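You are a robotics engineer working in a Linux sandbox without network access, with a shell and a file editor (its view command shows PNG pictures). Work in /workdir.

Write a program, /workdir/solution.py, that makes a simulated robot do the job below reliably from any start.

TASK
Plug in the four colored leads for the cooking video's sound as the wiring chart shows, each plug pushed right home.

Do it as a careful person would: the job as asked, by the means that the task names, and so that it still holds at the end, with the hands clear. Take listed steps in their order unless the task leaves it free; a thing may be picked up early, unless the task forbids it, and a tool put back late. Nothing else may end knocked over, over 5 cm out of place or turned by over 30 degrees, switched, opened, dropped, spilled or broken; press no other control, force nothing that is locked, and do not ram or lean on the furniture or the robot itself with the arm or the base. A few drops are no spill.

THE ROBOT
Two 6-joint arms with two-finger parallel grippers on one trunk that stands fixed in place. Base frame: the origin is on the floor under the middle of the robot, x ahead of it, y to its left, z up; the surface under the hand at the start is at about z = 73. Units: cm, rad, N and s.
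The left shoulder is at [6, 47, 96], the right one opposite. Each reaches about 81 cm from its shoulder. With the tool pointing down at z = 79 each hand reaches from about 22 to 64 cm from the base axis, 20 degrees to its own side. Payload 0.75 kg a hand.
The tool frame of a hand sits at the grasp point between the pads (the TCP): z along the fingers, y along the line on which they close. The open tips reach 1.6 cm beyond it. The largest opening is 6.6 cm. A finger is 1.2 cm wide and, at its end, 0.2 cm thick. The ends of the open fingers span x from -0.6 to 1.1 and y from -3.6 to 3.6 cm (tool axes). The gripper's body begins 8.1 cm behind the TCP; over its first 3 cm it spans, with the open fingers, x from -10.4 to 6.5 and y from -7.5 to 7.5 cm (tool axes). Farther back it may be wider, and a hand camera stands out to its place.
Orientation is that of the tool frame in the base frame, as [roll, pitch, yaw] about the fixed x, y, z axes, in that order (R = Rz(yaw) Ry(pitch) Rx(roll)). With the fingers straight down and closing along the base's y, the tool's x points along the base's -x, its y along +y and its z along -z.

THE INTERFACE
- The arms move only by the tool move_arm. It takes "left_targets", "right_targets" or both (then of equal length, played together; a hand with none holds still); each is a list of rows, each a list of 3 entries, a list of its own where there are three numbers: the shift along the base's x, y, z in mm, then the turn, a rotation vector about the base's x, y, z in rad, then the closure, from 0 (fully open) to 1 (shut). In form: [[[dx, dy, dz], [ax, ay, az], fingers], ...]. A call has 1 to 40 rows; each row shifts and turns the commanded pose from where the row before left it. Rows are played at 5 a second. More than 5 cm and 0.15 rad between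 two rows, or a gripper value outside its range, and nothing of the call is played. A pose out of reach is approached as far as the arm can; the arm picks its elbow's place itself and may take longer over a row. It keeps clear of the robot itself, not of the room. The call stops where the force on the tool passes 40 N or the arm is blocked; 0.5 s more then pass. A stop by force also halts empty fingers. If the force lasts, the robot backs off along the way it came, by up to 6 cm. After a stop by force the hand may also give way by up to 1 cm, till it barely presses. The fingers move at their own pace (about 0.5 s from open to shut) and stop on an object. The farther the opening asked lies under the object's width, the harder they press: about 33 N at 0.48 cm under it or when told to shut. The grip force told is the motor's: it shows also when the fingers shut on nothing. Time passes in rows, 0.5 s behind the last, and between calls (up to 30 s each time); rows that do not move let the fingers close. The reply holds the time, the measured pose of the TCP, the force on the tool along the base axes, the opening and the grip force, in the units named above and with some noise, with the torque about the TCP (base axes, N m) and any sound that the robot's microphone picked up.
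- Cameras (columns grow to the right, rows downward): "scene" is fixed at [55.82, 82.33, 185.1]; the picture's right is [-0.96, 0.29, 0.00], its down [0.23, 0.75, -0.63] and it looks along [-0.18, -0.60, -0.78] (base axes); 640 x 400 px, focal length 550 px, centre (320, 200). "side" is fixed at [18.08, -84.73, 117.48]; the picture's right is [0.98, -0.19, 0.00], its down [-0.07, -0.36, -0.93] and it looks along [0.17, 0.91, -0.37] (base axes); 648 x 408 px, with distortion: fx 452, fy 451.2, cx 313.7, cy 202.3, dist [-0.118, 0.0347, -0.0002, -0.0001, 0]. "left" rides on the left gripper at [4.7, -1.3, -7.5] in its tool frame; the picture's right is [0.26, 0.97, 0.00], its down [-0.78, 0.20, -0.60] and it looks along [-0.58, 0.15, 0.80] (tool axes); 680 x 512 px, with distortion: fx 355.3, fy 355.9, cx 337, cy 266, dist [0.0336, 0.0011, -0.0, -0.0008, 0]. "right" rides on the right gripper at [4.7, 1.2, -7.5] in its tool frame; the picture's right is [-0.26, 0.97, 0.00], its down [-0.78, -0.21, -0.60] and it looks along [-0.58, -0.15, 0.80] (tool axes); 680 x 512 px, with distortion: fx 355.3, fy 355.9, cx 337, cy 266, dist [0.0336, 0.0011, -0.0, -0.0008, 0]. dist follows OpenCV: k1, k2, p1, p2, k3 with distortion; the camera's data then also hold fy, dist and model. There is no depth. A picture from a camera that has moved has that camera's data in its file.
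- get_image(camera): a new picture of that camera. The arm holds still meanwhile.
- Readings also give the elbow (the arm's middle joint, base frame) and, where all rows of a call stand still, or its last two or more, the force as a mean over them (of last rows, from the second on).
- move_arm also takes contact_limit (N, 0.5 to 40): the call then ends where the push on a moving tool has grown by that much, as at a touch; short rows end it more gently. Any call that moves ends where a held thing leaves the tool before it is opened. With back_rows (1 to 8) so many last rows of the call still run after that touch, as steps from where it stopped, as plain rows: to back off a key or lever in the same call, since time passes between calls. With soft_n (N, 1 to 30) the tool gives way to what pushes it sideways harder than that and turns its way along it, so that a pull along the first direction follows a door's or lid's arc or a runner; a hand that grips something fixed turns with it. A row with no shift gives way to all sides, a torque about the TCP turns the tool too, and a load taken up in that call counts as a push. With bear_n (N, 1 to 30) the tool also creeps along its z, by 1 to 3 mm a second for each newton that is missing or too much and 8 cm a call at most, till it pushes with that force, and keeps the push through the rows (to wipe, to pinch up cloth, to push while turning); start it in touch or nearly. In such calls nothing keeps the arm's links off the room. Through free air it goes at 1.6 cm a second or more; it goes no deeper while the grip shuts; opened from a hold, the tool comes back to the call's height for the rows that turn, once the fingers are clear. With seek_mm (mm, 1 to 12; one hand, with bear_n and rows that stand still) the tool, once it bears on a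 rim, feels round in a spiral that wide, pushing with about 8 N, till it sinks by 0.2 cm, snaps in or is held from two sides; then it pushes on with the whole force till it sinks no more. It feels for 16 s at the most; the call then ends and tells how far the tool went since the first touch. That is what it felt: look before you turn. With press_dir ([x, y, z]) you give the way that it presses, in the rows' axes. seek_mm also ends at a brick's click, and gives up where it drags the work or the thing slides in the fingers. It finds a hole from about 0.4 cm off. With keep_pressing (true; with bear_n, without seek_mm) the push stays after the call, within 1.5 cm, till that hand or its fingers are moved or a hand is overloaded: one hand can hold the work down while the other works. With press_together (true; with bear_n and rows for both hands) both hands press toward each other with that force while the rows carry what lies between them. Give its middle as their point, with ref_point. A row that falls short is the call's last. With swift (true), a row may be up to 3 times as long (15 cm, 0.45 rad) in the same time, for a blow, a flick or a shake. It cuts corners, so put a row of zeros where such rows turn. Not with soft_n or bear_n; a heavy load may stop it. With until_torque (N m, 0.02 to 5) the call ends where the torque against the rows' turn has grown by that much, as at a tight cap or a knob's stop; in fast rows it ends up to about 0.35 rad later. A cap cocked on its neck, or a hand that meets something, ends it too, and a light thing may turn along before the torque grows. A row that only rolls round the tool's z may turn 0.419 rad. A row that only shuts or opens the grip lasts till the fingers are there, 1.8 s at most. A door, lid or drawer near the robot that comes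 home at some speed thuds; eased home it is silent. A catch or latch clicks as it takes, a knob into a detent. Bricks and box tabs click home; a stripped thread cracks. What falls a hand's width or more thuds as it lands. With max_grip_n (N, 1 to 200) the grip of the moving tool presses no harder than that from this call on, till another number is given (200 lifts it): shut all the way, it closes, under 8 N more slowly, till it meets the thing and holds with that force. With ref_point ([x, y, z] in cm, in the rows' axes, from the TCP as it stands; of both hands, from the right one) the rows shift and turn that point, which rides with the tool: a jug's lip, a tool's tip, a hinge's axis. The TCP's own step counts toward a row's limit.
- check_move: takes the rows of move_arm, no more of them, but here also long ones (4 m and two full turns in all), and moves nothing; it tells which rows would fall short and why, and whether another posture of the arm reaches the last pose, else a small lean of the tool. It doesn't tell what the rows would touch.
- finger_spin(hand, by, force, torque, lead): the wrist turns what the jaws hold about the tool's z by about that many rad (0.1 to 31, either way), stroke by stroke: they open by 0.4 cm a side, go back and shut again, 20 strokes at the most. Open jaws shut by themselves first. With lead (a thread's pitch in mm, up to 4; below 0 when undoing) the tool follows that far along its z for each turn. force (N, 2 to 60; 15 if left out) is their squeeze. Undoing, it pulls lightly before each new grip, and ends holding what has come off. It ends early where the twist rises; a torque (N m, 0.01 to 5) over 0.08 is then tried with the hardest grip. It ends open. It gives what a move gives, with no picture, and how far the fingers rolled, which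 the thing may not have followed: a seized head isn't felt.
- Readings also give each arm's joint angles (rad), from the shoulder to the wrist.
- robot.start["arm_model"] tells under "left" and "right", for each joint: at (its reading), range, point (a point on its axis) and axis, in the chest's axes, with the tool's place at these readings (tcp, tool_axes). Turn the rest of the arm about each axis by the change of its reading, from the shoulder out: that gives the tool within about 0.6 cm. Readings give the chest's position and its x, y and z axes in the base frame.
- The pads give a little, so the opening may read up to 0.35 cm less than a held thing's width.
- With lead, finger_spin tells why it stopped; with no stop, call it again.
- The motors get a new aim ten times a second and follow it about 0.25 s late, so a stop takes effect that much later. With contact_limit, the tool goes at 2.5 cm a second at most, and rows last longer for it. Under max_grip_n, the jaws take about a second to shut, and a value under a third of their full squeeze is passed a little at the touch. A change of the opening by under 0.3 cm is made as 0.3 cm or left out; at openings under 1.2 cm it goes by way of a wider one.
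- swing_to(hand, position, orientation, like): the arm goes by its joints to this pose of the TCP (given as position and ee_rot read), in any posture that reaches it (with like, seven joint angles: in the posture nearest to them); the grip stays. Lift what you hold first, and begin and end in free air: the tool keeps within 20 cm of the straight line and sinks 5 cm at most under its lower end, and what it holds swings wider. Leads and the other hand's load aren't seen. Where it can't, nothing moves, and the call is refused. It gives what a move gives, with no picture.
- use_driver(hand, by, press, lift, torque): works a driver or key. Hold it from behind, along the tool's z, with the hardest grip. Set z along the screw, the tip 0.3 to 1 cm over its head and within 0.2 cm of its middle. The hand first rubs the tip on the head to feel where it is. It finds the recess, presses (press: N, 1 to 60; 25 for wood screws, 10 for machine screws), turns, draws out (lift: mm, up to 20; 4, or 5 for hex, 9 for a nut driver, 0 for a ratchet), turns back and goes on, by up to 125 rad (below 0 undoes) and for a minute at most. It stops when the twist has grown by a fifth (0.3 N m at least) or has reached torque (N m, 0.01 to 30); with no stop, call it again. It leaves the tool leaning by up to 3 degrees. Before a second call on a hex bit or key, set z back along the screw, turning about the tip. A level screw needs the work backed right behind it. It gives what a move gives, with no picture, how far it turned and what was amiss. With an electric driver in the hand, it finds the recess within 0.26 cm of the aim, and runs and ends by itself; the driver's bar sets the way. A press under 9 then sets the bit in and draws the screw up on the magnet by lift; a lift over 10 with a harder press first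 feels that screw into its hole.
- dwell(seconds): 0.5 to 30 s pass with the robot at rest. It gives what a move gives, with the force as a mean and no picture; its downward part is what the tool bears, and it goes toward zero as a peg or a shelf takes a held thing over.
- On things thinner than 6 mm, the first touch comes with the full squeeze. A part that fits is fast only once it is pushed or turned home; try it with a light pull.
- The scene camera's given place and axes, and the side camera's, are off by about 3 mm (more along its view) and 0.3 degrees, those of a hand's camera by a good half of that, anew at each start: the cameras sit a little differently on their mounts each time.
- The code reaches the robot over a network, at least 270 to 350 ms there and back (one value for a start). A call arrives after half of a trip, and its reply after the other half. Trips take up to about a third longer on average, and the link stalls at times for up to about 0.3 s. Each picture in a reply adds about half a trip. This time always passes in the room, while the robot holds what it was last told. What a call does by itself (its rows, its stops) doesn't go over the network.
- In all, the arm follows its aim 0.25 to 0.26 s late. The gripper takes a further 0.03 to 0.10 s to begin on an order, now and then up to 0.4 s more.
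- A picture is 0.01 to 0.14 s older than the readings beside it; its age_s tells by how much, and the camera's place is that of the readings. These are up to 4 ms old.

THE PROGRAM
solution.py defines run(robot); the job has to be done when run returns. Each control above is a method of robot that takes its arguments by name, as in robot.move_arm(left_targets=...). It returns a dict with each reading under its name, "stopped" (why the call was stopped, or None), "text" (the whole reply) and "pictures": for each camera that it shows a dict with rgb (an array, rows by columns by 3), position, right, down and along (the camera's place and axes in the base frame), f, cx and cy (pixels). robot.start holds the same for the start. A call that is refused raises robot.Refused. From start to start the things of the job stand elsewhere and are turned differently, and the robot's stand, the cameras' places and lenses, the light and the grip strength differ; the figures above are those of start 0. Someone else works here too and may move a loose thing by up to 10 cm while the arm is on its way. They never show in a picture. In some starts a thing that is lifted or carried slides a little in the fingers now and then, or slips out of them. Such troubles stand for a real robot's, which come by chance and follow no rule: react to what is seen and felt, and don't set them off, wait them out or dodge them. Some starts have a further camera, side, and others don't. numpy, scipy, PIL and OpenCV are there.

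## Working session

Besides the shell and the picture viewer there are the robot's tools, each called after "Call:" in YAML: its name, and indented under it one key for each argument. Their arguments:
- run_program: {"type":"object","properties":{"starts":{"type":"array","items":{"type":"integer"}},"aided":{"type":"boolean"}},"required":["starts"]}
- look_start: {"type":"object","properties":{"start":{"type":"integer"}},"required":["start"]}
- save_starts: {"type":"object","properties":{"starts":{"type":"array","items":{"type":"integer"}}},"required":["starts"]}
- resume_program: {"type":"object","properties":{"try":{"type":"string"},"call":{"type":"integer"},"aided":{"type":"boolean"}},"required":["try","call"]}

Start 0 reads:
time_s: 0.0
left_position: [26.38, 11.99, 107.6]
left_ee_rot: [3.124, -0.01, 3.138]
left_wrist_force: [0.2, -0.6, 0.6]
left_ft_torque: [-0.02, 0.0, -0.02]
left_finger_gap: 6.6
left_grip_force: 0.0
left_joint angles: [1.044, 0.175, 0.0, 1.293, 0.0, 1.695, 1.038]
left_elbow: [11.6, 37.39, 124.52]
right_position: [33.2, -11.86, 100.15]
right_ee_rot: [-3.122, -0.014, -3.136]
right_wrist_force: [0.1, -1.0, -0.1]
right_ft_torque: [-0.02, -0.01, -0.03]
right_finger_gap: 6.6
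right_grip_force: 0.0
right_joint angles: [0.913, 0.316, 0.0, 1.339, 0.0, 1.51, 0.908]
right_elbow: [15.22, -35.1, 122.71]
chest position: [-0.0, 0.03, 96.01]
chest axes: [[1.0, 0.0, 0.0], [0.0, 1.0, 0.0], [0.0, 0.0, 1.0]]
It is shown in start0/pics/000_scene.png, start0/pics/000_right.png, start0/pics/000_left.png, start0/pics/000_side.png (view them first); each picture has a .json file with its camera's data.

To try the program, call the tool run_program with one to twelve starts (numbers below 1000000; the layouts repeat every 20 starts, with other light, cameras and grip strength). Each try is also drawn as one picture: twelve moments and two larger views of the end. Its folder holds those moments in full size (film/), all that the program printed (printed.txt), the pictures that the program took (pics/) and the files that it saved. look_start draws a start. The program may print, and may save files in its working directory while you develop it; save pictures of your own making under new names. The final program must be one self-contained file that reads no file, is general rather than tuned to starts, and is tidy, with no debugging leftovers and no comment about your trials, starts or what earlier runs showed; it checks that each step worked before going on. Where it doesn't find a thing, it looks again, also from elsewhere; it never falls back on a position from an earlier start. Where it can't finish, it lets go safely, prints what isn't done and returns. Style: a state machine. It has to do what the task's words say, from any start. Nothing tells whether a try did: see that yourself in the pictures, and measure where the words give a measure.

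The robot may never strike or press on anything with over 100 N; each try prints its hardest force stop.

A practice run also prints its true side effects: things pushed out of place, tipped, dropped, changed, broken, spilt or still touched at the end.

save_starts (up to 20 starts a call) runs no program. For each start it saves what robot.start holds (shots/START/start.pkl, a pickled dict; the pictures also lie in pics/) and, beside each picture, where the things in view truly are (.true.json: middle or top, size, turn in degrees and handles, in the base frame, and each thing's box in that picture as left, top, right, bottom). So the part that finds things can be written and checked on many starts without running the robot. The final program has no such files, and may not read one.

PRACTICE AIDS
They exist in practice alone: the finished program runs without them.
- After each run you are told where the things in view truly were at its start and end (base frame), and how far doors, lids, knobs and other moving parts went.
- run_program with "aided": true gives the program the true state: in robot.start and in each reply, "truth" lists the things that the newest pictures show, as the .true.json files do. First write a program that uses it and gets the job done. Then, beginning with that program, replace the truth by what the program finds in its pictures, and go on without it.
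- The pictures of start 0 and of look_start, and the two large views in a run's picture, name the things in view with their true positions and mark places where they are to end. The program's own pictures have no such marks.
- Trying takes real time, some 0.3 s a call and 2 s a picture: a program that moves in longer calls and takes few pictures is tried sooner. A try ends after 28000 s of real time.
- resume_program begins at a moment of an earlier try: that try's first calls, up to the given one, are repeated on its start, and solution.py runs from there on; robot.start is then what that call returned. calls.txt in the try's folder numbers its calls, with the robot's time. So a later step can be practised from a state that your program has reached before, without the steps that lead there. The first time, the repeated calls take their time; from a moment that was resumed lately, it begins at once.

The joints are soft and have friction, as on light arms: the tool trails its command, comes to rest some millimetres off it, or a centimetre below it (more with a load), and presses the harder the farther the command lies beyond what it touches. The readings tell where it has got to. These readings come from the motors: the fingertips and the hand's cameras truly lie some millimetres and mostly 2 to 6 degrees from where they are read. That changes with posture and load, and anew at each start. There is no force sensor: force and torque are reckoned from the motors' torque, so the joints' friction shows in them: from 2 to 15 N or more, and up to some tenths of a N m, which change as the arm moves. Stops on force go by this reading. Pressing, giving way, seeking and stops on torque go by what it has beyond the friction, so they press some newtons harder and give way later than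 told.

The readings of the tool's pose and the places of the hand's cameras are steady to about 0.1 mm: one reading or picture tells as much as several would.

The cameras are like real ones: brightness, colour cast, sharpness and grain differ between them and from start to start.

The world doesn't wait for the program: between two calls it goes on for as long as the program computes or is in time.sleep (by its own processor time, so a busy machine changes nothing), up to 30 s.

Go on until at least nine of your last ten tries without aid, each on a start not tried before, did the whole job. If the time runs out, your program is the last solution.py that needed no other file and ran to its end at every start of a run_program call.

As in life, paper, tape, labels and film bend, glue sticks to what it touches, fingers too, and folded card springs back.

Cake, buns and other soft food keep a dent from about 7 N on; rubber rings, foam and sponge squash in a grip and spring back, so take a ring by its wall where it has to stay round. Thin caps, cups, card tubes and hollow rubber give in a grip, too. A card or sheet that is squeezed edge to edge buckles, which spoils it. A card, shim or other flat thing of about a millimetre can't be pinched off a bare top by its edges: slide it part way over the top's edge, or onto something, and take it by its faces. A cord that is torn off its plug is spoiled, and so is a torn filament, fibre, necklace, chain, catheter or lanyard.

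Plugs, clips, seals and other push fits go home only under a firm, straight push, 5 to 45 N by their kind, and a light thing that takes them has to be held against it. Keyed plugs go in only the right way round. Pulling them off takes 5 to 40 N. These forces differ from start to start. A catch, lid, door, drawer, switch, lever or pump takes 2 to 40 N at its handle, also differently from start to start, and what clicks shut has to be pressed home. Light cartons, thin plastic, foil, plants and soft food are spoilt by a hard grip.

```bash
cd /workdir; ls -laR . | head -50; cat start0/pics/*.json; nproc; free -g; python3 -c "import cv2, scipy, numpy; print(cv2.__version__, scipy.__version__, numpy.__version__)"
```

```text
.:
total 16
drwxr-xr-x  4 agent agent 4096 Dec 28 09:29 .
drwxr-xr-x 22 root  root  4096 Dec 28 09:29 ..
drwxr-xr-x  2 agent agent 4096 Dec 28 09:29 pics
drwxr-xr-x  3 agent agent 4096 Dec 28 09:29 start0

./pics:
total 8
drwxr-xr-x 2 agent agent 4096 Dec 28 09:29 .
drwxr-xr-x 4 agent agent 4096 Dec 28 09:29 ..

./start0:
total 12
drwxr-xr-x 3 agent agent 4096 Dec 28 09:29 .
drwxr-xr-x 4 agent agent 4096 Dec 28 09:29 ..
drwxr-xr-x 2 agent agent 4096 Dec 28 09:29 pics

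./start0/pics:
total 1648
drwxr-xr-x 2 agent agent   4096 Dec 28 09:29 .
drwxr-xr-x 3 agent agent   4096 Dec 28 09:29 ..
-rw-r--r-- 1 agent agent    272 Jan  1  1970 000_left.json
-rw-r--r-- 1 agent agent 450441 Jan  1  1970 000_left.png
-rw-r--r-- 1 agent agent    272 Jan  1  1970 000_right.json
-rw-r--r-- 1 agent agent 437162 Jan  1  1970 000_right.png
-rw-r--r-- 1 agent agent    191 Jan  1  1970 000_scene.json
-rw-r--r-- 1 agent agent 388802 Jan  1  1970 000_scene.png
-rw-r--r-- 1 agent agent    276 Jan  1  1970 000_side.json
-rw-r--r-- 1 agent agent 381480 Jan  1  1970 000_side.png
{"position": [21.69, 10.68, 115.15], "right": [-0.2525, 0.9674, 0.0204], "down": [0.7824, 0.1917, 0.5925], "along": [0.5692, 0.1656, -0.8053], "f": 355.3, "cx": 337.0, "cy": 266.0, "fy": 355.9, "dist": [0.0336, 0.0011, -0.0, -0.0008, 0], "model": "radial", "age_s": 0.085}{"position": [28.55, -10.56, 107.78], "right": [0.2513, 0.9677, -0.0215], "down": [0.7846, -0.1907, 0.59], "along": [0.5668, -0.165, -0.8072], "f": 355.3, "cx": 337.0, "cy": 266.0, "fy": 355.9, "dist": [0.0336, 0.0011, -0.0, -0.0008, 0], "model": "radial", "age_s": 0.089}{"position": [55.82, 82.33, 185.1], "right": [-0.957, 0.29, 0.0], "down": [0.2261, 0.7461, -0.6262], "along": [-0.1816, -0.5993, -0.7796], "f": 549.5, "cx": 320.0, "cy": 200.0, "age_s": 0.08}{"position": [18.08, -84.73, 117.48], "right": [0.9826, -0.1857, 0.0], "down": [-0.0681, -0.3604, -0.9303], "along": [0.1728, 0.9141, -0.3668], "f": 452.0, "cx": 313.7, "cy": 202.3, "fy": 451.2, "dist": [-0.118, 0.0347, -0.0002, -0.0001, 0], "model": "radial", "age_s": 0.092}2
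               total        used        free      shared  buff/cache   available
Mem:               3           0           3           0           0           3
Swap:              0           0           0
4.12.0 1.16.1 2.3.5
```

View /workdir/start0/pics/000_scene.png

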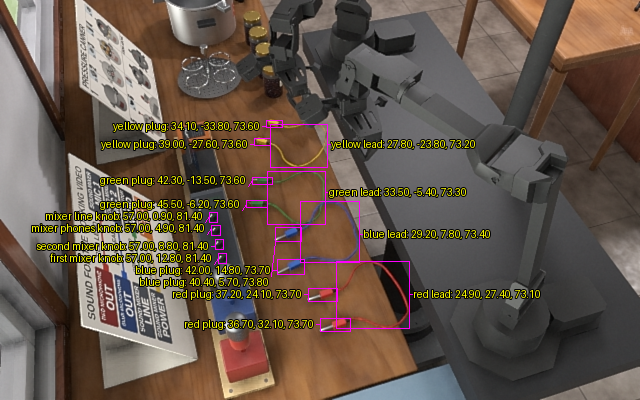

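View /workdir/start0/pics/000_right.png

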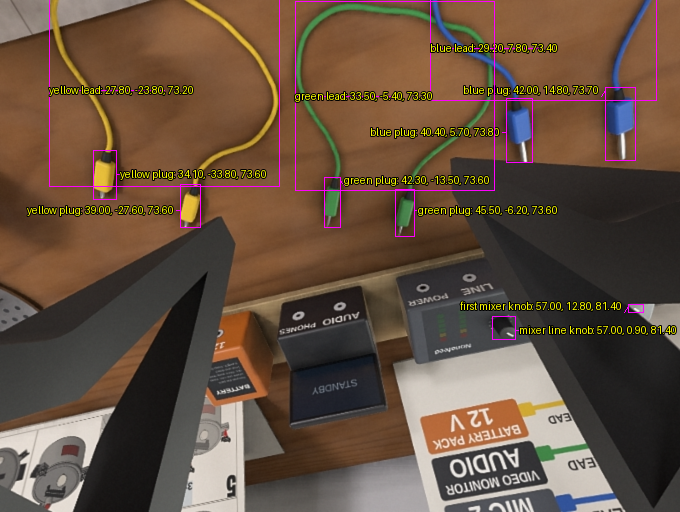

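View /workdir/start0/pics/000_left.png

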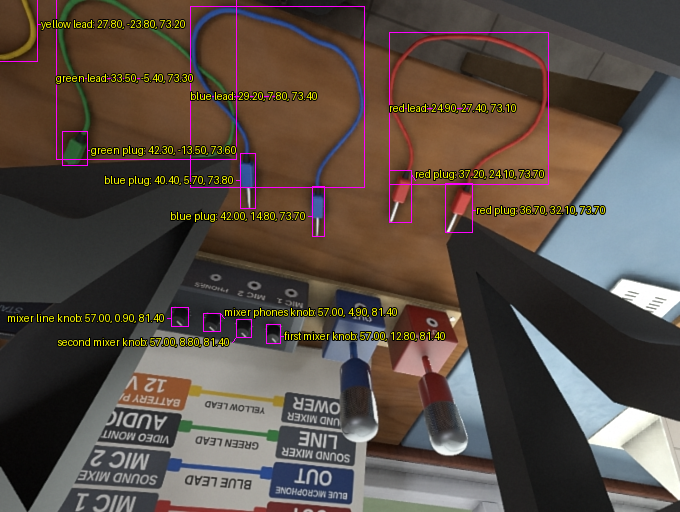

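View /workdir/start0/pics/000_side.png

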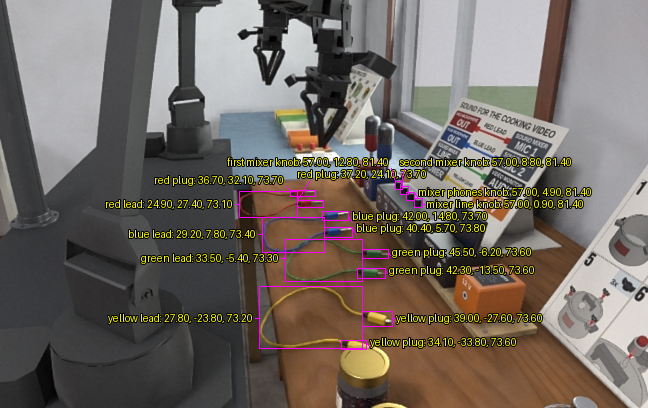

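Call:
save_starts:
  starts: [0,1,2,3,4,5,6,7,8,9,10,11,12,13,14,15,16,17,18,19]

```text
shots/0: start.pkl, pics/000_scene.true.json, pics/000_right.true.json, pics/000_left.true.json, pics/000_side.true.json
shots/1: start.pkl, pics/000_scene.true.json, pics/000_right.true.json, pics/000_left.true.json, pics/000_side.true.json
shots/2: start.pkl, pics/000_scene.true.json, pics/000_right.true.json, pics/000_left.true.json, pics/000_side.true.json
shots/3: start.pkl, pics/000_scene.true.json, pics/000_right.true.json, pics/000_left.true.json, pics/000_side.true.json
shots/4: start.pkl, pics/000_scene.true.json, pics/000_right.true.json, pics/000_left.true.json, pics/000_side.true.json
shots/5: start.pkl, pics/000_scene.true.json, pics/000_right.true.json, pics/000_left.true.json, pics/000_side.true.json
shots/6: start.pkl, pics/000_scene.true.json, pics/000_right.true.json, pics/000_left.true.json, pics/000_side.true.json
shots/7: start.pkl, pics/000_scene.true.json, pics/000_right.true.json, pics/000_left.true.json, pics/000_side.true.json
shots/8: start.pkl, pics/000_scene.true.json, pics/000_right.true.json, pics/000_left.true.json, pics/000_side.true.json
shots/9: start.pkl, pics/000_scene.true.json, pics/000_right.true.json, pics/000_left.true.json, pics/000_side.true.json
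shots/10: start.pkl, pics/000_scene.true.json, pics/000_right.true.json, pics/000_left.true.json, pics/000_side.true.json
shots/11: start.pkl, pics/000_scene.true.json, pics/000_right.true.json, pics/000_left.true.json, pics/000_side.true.json
shots/12: start.pkl, pics/000_scene.true.json, pics/000_right.true.json, pics/000_left.true.json, pics/000_side.true.json
shots/13: start.pkl, pics/000_scene.true.json, pics/000_right.true.json, pics/000_left.true.json, pics/000_side.true.json
shots/14: start.pkl, pics/000_scene.true.json, pics/000_right.true.json, pics/000_left.true.json, pics/000_side.true.json
shots/15: start.pkl, pics/000_scene.true.json, pics/000_right.true.json, pics/000_left.true.json, pics/000_side.true.json
shots/16: start.pkl, pics/000_scene.true.json, pics/000_right.true.json, pics/000_left.true.json, pics/000_side.true.json
shots/17: start.pkl, pics/000_scene.true.json, pics/000_right.true.json, pics/000_left.true.json, pics/000_side.true.json
shots/18: start.pkl, pics/000_scene.true.json, pics/000_right.true.json, pics/000_left.true.json, pics/000_side.true.json
shots/19: start.pkl, pics/000_scene.true.json, pics/000_right.true.json, pics/000_left.true.json, pics/000_side.true.json
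```

```bash
cd /workdir; ls shots/0 shots/0/pics; cat shots/0/pics/000_scene.true.json; echo; python3 -c "
import pickle
s=pickle.load(open('shots/0/start.pkl','rb'))
for k,v in s.items():
    if k=='pictures':
        for c,p in v.items(): print(c,{a:(b if a!='rgb' else b.shape) for a,b in p.items()})
    else: print(k,repr(v))
"
```

```text
shots/0:
pics
start.pkl

shots/0/pics:
000_left.json
000_left.png
000_left.true.json
000_right.json
000_right.png
000_right.true.json
000_scene.json
000_scene.png
000_scene.true.json
000_side.json
000_side.png
000_side.true.json
{"time_s": 0.0, "things": [{"name": "red lead", "centre": [24.9, 27.4, 73.1], "corners": [[20.1, 33.8, 72.9], [21.7, 19.8, 73.1], [33.9, 23.9, 73.7], [33.4, 31.9, 73.7]], "top_z": 73.7, "box": [336, 261, 409, 328]}, {"name": "red plug", "centre": [36.7, 32.1, 73.7], "size": [1.5, 1.5, 7.0], "yaw": -86.0, "tilt": 90, "foot_top_z": [73.0, 74.5], "box": [320, 318, 350, 331]}, {"name": "red plug", "centre": [37.2, 24.1, 73.7], "size": [1.5, 1.5, 7.0], "yaw": -86.0, "tilt": 90, "foot_top_z": [73.0, 74.5], "box": [308, 288, 337, 301]}, {"name": "blue lead", "centre": [29.2, 7.8, 73.4], "corners": [[24.6, 0.7, 73.3], [30.2, -0.8, 73.6], [38.8, 14.1, 73.7], [26.7, 15.5, 73.2]], "top_z": 73.8, "box": [300, 201, 359, 262]}, {"name": "blue plug", "centre": [42.0, 14.8, 73.7], "size": [1.5, 1.5, 7.0], "yaw": -77.0, "tilt": 90, "foot_top_z": [73.0, 74.5], "box": [277, 259, 304, 274]}, {"name": "blue plug", "centre": [40.4, 5.7, 73.8], "size": [1.5, 1.5, 7.0], "yaw": -80.0, "tilt": 88, "foot_top_z": [72.9, 74.6], "box": [275, 227, 301, 241]}, {"name": "green lead", "centre": [33.5, -5.4, 73.3], "corners": [[27.0, -10.6, 73.2], [40.0, -12.5, 73.6], [43.2, -5.3, 73.6], [33.0, 2.9, 73.2]], "top_z": 73.6, "box": [267, 171,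 325, 224]}, {"name": "green plug", "centre": [45.5, -6.2, 73.6], "size": [1.3, 1.3, 5.4], "yaw": -112.0, "tilt": 90, "foot_top_z": [73.0, 74.3], "box": [246, 200, 267, 207]}, {"name": "green plug", "centre": [42.3, -13.5, 73.6], "size": [1.3, 1.3, 5.4], "yaw": -113.0, "tilt": 90, "foot_top_z": [73.0, 74.3], "box": [252, 177, 272, 184]}, {"name": "yellow lead", "centre": [27.8, -23.8, 73.2], "corners": [[20.4, -27.2, 73.1], [32.3, -32.4, 73.6], [37.2, -26.2, 73.6], [30.4, -15.7, 73.2]], "top_z": 73.6, "box": [270, 124, 327, 167]}, {"name": "yellow plug", "centre": [39.0, -27.6, 73.6], "size": [1.3, 1.3, 5.0], "yaw": -128.0, "tilt": 90, "foot_top_z": [73.0, 74.3], "box": [254, 138, 270, 145]}, {"name": "yellow plug", "centre": [34.1, -33.8, 73.6], "size": [1.3, 1.3, 5.0], "yaw": -128.0, "tilt": 90, "foot_top_z": [73.0, 74.3], "box": [266, 120, 282, 127]}, {"name": "mixer line knob", "centre": [57.0, 0.9, 81.4], "handles": [[57.0, 0.9, 81.6]], "moves": "turns", "axis": [0.0, 0.0, -1.0], "pivot": [57.0, 0.9, 80.7], "now": 0.0, "shut_open": [0.0, 270.0], "box": [209, 212, 217, 222]}, {"name": "mixer phones knob", "centre": [57.0, 4.9, 81.4], "handles": [[57.0, 4.9, 81.6]], "moves": "turns", "axis": [0.0, 0.0, -1.0], "pivot": [57.0, 4.9, 80.7], "now": 0.0, "shut_open": [0.0, 270.0], "box": [211, 225, 220, 235]}, {"name": "second mixer knob", "centre": [57.0, 8.8, 81.4], "handles": [[57.0, 8.8, 81.6]], "moves": "turns", "axis": [0.0, 0.0, -1.0], "pivot": [57.0, 8.8, 80.7], "now": 0.0, "shut_open": [0.0, 270.0], "box": [215, 239, 223, 249]}, {"name": "first mixer knob", "centre": [57.0, 12.8, 81.4], "handles": [[57.0, 12.8, 81.6]], "moves": "turns", "axis": [0.0, 0.0, -1.0], "pivot": [57.0, 12.8, 80.7], "now": 0.0, "shut_open": [0.0, 270.0], "box": [218, 253, 226, 263]}]}
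stopped None
text 'time_s: 0.0\nleft_position: [26.38, 11.99, 107.6]\nleft_ee_rot: [3.124, -0.01, 3.138]\nleft_wrist_force: [0.2, -0.6, 0.6]\nleft_ft_torque: [-0.02, 0.0, -0.02]\nleft_finger_gap: 6.6\nleft_grip_force: 0.0\nleft_joint angles: [1.044, 0.175, 0.0, 1.293, 0.0, 1.695, 1.038]\nleft_elbow: [11.6, 37.39, 124.52]\nright_position: [33.2, -11.86, 100.15]\nright_ee_rot: [-3.122, -0.014, -3.136]\nright_wrist_force: [0.1, -1.0, -0.1]\nright_ft_torque: [-0.02, -0.01, -0.03]\nright_finger_gap: 6.6\nright_grip_force: 0.0\nright_joint angles: [0.913, 0.316, 0.0, 1.339, 0.0, 1.51, 0.908]\nright_elbow: [15.22, -35.1, 122.71]\nchest position: [-0.0, 0.03, 96.01]\nchest axes: [[1.0, 0.0, 0.0], [0.0, 1.0, 0.0], [0.0, 0.0, 1.0]]'
time_s 0.0
left_position [26.38, 11.99, 107.6]
left_ee_rot [3.124, -0.01, 3.138]
left_wrist_force [0.2, -0.6, 0.6]
left_ft_torque [-0.02, 0.0, -0.02]
left_finger_gap 6.6
left_grip_force 0.0
left_joint angles [1.044, 0.175, 0.0, 1.293, 0.0, 1.695, 1.038]
left_elbow [11.6, 37.39, 124.52]
right_position [33.2, -11.86, 100.15]
right_ee_rot [-3.122, -0.014, -3.136]
right_wrist_force [0.1, -1.0, -0.1]
right_ft_torque [-0.02, -0.01, -0.03]
right_finger_gap 6.6
right_grip_force 0.0
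right_joint angles [0.913, 0.316, 0.0, 1.339, 0.0, 1.51, 0.908]
right_elbow [15.22, -35.1, 122.71]
chest position [-0.0, 0.03, 96.01]
chest axes [[1.0, 0.0, 0.0], [0.0, 1.0, 0.0], [0.0, 0.0, 1.0]]
scene {'position': array([ 55.82,  82.33, 185.1 ]), 'right': array([-0.957,  0.29 ,  0.   ]), 'down': array([ 0.2261,  0.7461, -0.6262]), 'along': array([-0.1816, -0.5993, -0.7796]), 'f': 549.5, 'cx': 320.0, 'cy': 200.0, 'age_s': 0.08, 'rgb': (400, 640, 3)}
right {'position': array([ 28.55, -10.56, 107.78]), 'right': array([ 0.2513,  0.9677, -0.0215]), 'down': array([ 0.7846, -0.1907,  0.59  ]), 'along': array([ 0.5668, -0.165 , -0.8072]), 'f': 355.3, 'cx': 337.0, 'cy': 266.0, 'fy': 355.9, 'dist': array([ 0.0336,  0.0011, -0.    , -0.0008,  0.    ]), 'model': 'radial', 'age_s': 0.089, 'rgb': (512, 680, 3)}
left {'position': array([ 21.69,  10.68, 115.15]), 'right': array([-0.2525,  0.9674,  0.0204]), 'down': array([0.7824, 0.1917, 0.5925]), 'along': array([ 0.5692,  0.1656, -0.8053]), 'f': 355.3, 'cx': 337.0, 'cy': 266.0, 'fy': 355.9, 'dist': array([ 0.0336,  0.0011, -0.    , -0.0008,  0.    ]), 'model': 'radial', 'age_s': 0.085, 'rgb': (512, 680, 3)}
side {'position': array([ 18.08, -84.73, 117.48]), 'right': array([ 0.9826, -0.1857,  0.    ]), 'down': array([-0.0681, -0.3604, -0.9303]), 'along': array([ 0.1728,  0.9141, -0.3668]), 'f': 452.0, 'cx': 313.7, 'cy': 202.3, 'fy': 451.2, 'dist': array([-1.18e-01,  3.47e-02, -2.00e-04, -1.00e-04,  0.00e+00]), 'model': 'radial', 'age_s': 0.092, 'rgb': (408, 648, 3)}
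arm_model {'left': {'at': [1.04336, 0.17523, 0.0, 1.29311, 0.00035, 1.69471, 1.03899], 'range': [[-3.05433, 3.05433], [-1.81514, 1.22173], [0.0, 0.0], [0.03491, 3.10669], [-3.05433, 3.05433], [-1.8326, 2.19911], [-3.05433, 3.05433]], 'point': [[6.0, 47.0, -4.8], [6.0, 47.0, 0.0], [6.0, 47.0, 0.0], [11.58, 37.42, 28.5], [21.6, 20.23, 30.55], [26.61, 11.63, 31.57], [26.49, 11.82, 21.1]], 'axis': [[0.0, 0.0, -1.0], [0.8641, 0.5034, 0.0], [0.0, 0.0, 0.0], [0.8641, 0.5034, 0.0], [-0.5007, 0.8595, -0.1024], [0.8641, 0.5034, -0.0003], [0.011, -0.0183, 0.9998]], 'slides': [False, False, False, False, False, False, False], 'tcp': [26.39, 12.0, 11.6], 'tool_axes': [[-0.9999, 0.0034, 0.0103], [0.0036, 0.9998, 0.0182], [-0.0102, 0.0183, -0.9998]]}, 'right': {'at': [0.91228, 0.31678, 0.0, 1.33867, -0.00035, 1.50971, 0.90687], 'range': [[-3.05433, 3.05433], [-1.81514, 1.22173], [0.0, 0.0], [0.03491, 3.10669], [-3.05433, 3.05433], [-1.8326, 2.19911], [-3.05433, 3.05433]], 'point': [[6.0, -47.0, -4.81], [6.0, -47.0, 0.0], [6.0, -47.0, 0.0], [15.18, -35.13, 26.65], [27.38, -19.37, 24.96], [33.47, -11.49, 24.12], [33.33, -11.69, 13.65]], 'axis': [[0.0, 0.0, 1.0], [-0.7909, 0.6119, 0.0], [0.0, 0.0, 0.0], [-0.7909, 0.6119, 0.0], [0.6098, 0.7881, -0.0845], [-0.7909, 0.6119, -0.0004], [-0.0141, -0.0188, -0.9997]], 'slides': [False, False, False, False, False, False, False], 'tcp': [33.2, -11.87, 4.15], 'tool_axes': [[-0.9999, -0.0046, 0.0133], [-0.0048, 0.9998, -0.0188], [-0.0133, -0.0188, -0.9997]]}}
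```

```bash
cd /workdir; mkdir -p v; cat > mont.py <<'E'
import sys, cv2, numpy as np
def mont(files, out, cols=2, scale=1.0, labels=None):
    ims=[cv2.imread(f) if isinstance(f,str) else f for f in files]
    ims=[cv2.resize(i,None,fx=scale,fy=scale,interpolation=cv2.INTER_CUBIC if scale>1 else cv2.INTER_AREA) for i in ims]
    h=max(i.shape[0] for i in ims); w=max(i.shape[1] for i in ims)
    rows=(len(ims)+cols-1)//cols
    M=np.zeros((rows*h,cols*w,3),np.uint8)
    for k,i in enumerate(ims):
        r,c=divmod(k,cols); M[r*h:r*h+i.shape[0],c*w:c*w+i.shape[1]]=i
        if labels: cv2.putText(M,str(labels[k]),(c*w+4,r*h+18),0,0.6,(0,255,255),2)
    cv2.imwrite(out,M)
if __name__=='__main__':
    mont(sys.argv[4:],sys.argv[1],int(sys.argv[2]),float(sys.argv[3]),labels=[f.split('/')[-1][:-4] for f in sys.argv[4:]])
E
python3 -c "
from mont import *
mont([f'shots/{i}/pics/000_scene.png' for i in range(0,9)],'v/a.png',3,1.0,list(range(9)))
mont([f'shots/{i}/pics/000_scene.png' for i in range(9,20)],'v/b.png',3,1.0,list(range(9,20)))
"
```

```text
(no output)
```

View /workdir/v/a.png

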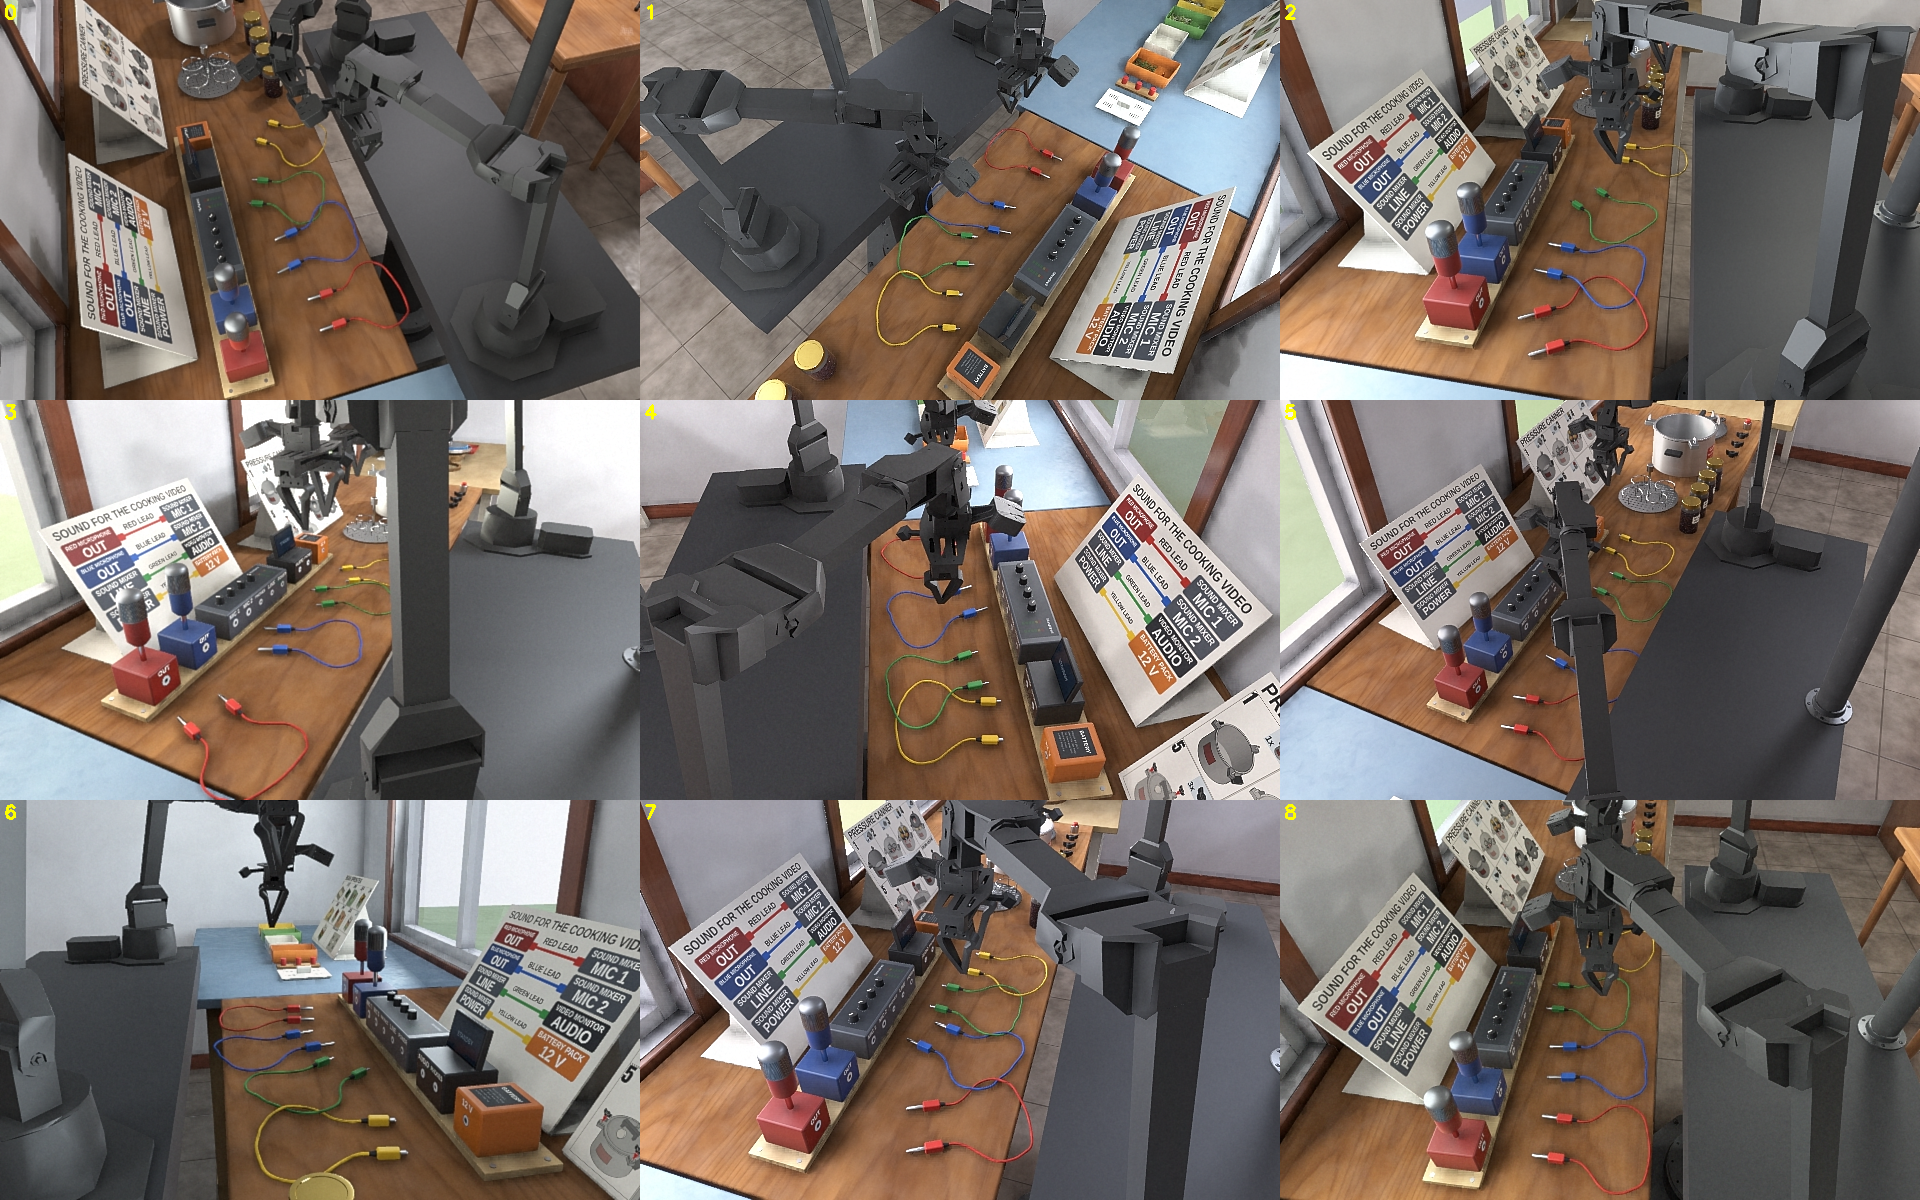

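View /workdir/v/b.png

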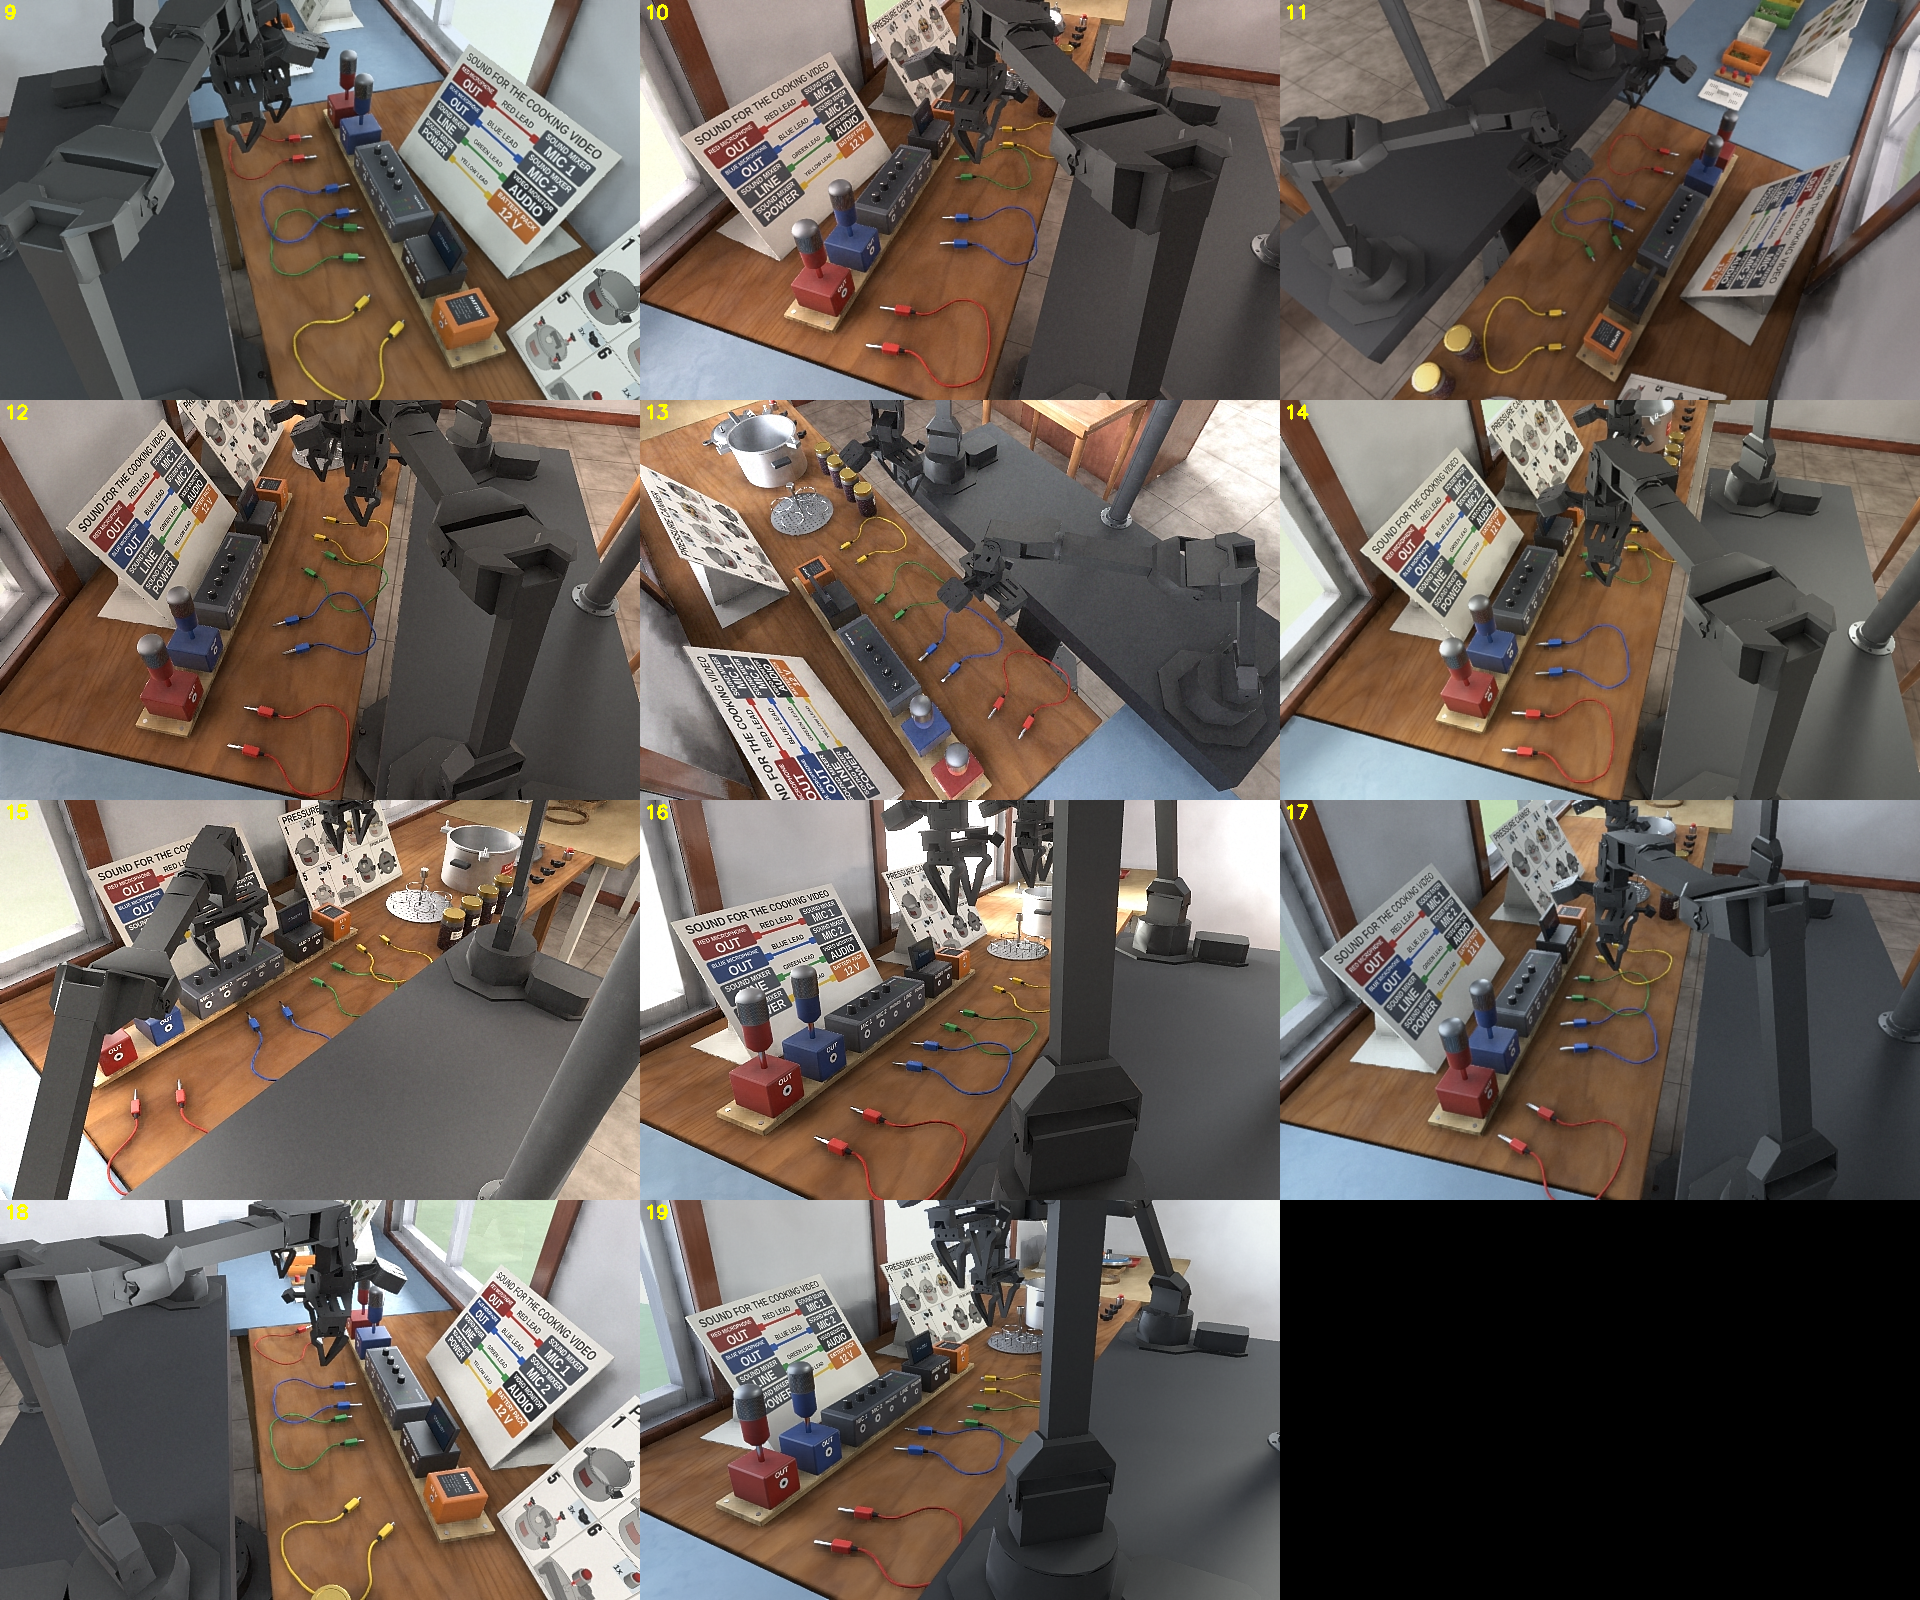

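```bash
cd /workdir; python3 -c "
import json,pickle,numpy as np
for i in range(20):
    s=pickle.load(open(f'shots/{i}/start.pkl','rb'))
    T={}
    for c in ['scene','left','right','side']:
        try: t=json.load(open(f'shots/{i}/pics/000_{c}.true.json'))
        except: continue
        for th in t['things']:
            T[(th['name'],tuple(th['centre']))]=th
    print(i,'L',s['left_position'],'R',s['right_position'],s['chest position'],'side' in s, s['left']['f'], s['right']['f'],s['left']['rgb'].shape, s['arm_model']['left']['point'][1], s['arm_model']['right']['point'][1])
    print('    knobs',[(k[0][:6],k[1]) for k in T if 'knob' in k[0] and ('line' in k[0] or 'first' in k[0])], set(k[0] for k in T if 'knob' not in k[0] and 'plug' not in k[0] and 'lead' not in k[0]))
    print('    ',[(k[0][0],k[1],T[k]['yaw']) for k in T if 'plug' in k[0]])
"
```

```text
Traceback (most recent call last):
  File "<string>", line 11, in <module>
    print(i,'L',s['left_position'],'R',s['right_position'],s['chest position'],'side' in s, s['left']['f'], s['right']['f'],s['left']['rgb'].shape, s['arm_model']['left']['point'][1], s['arm_model']['right']['point'][1])
                                                                                            ~^^^^^^^^
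KeyError: 'left'
```

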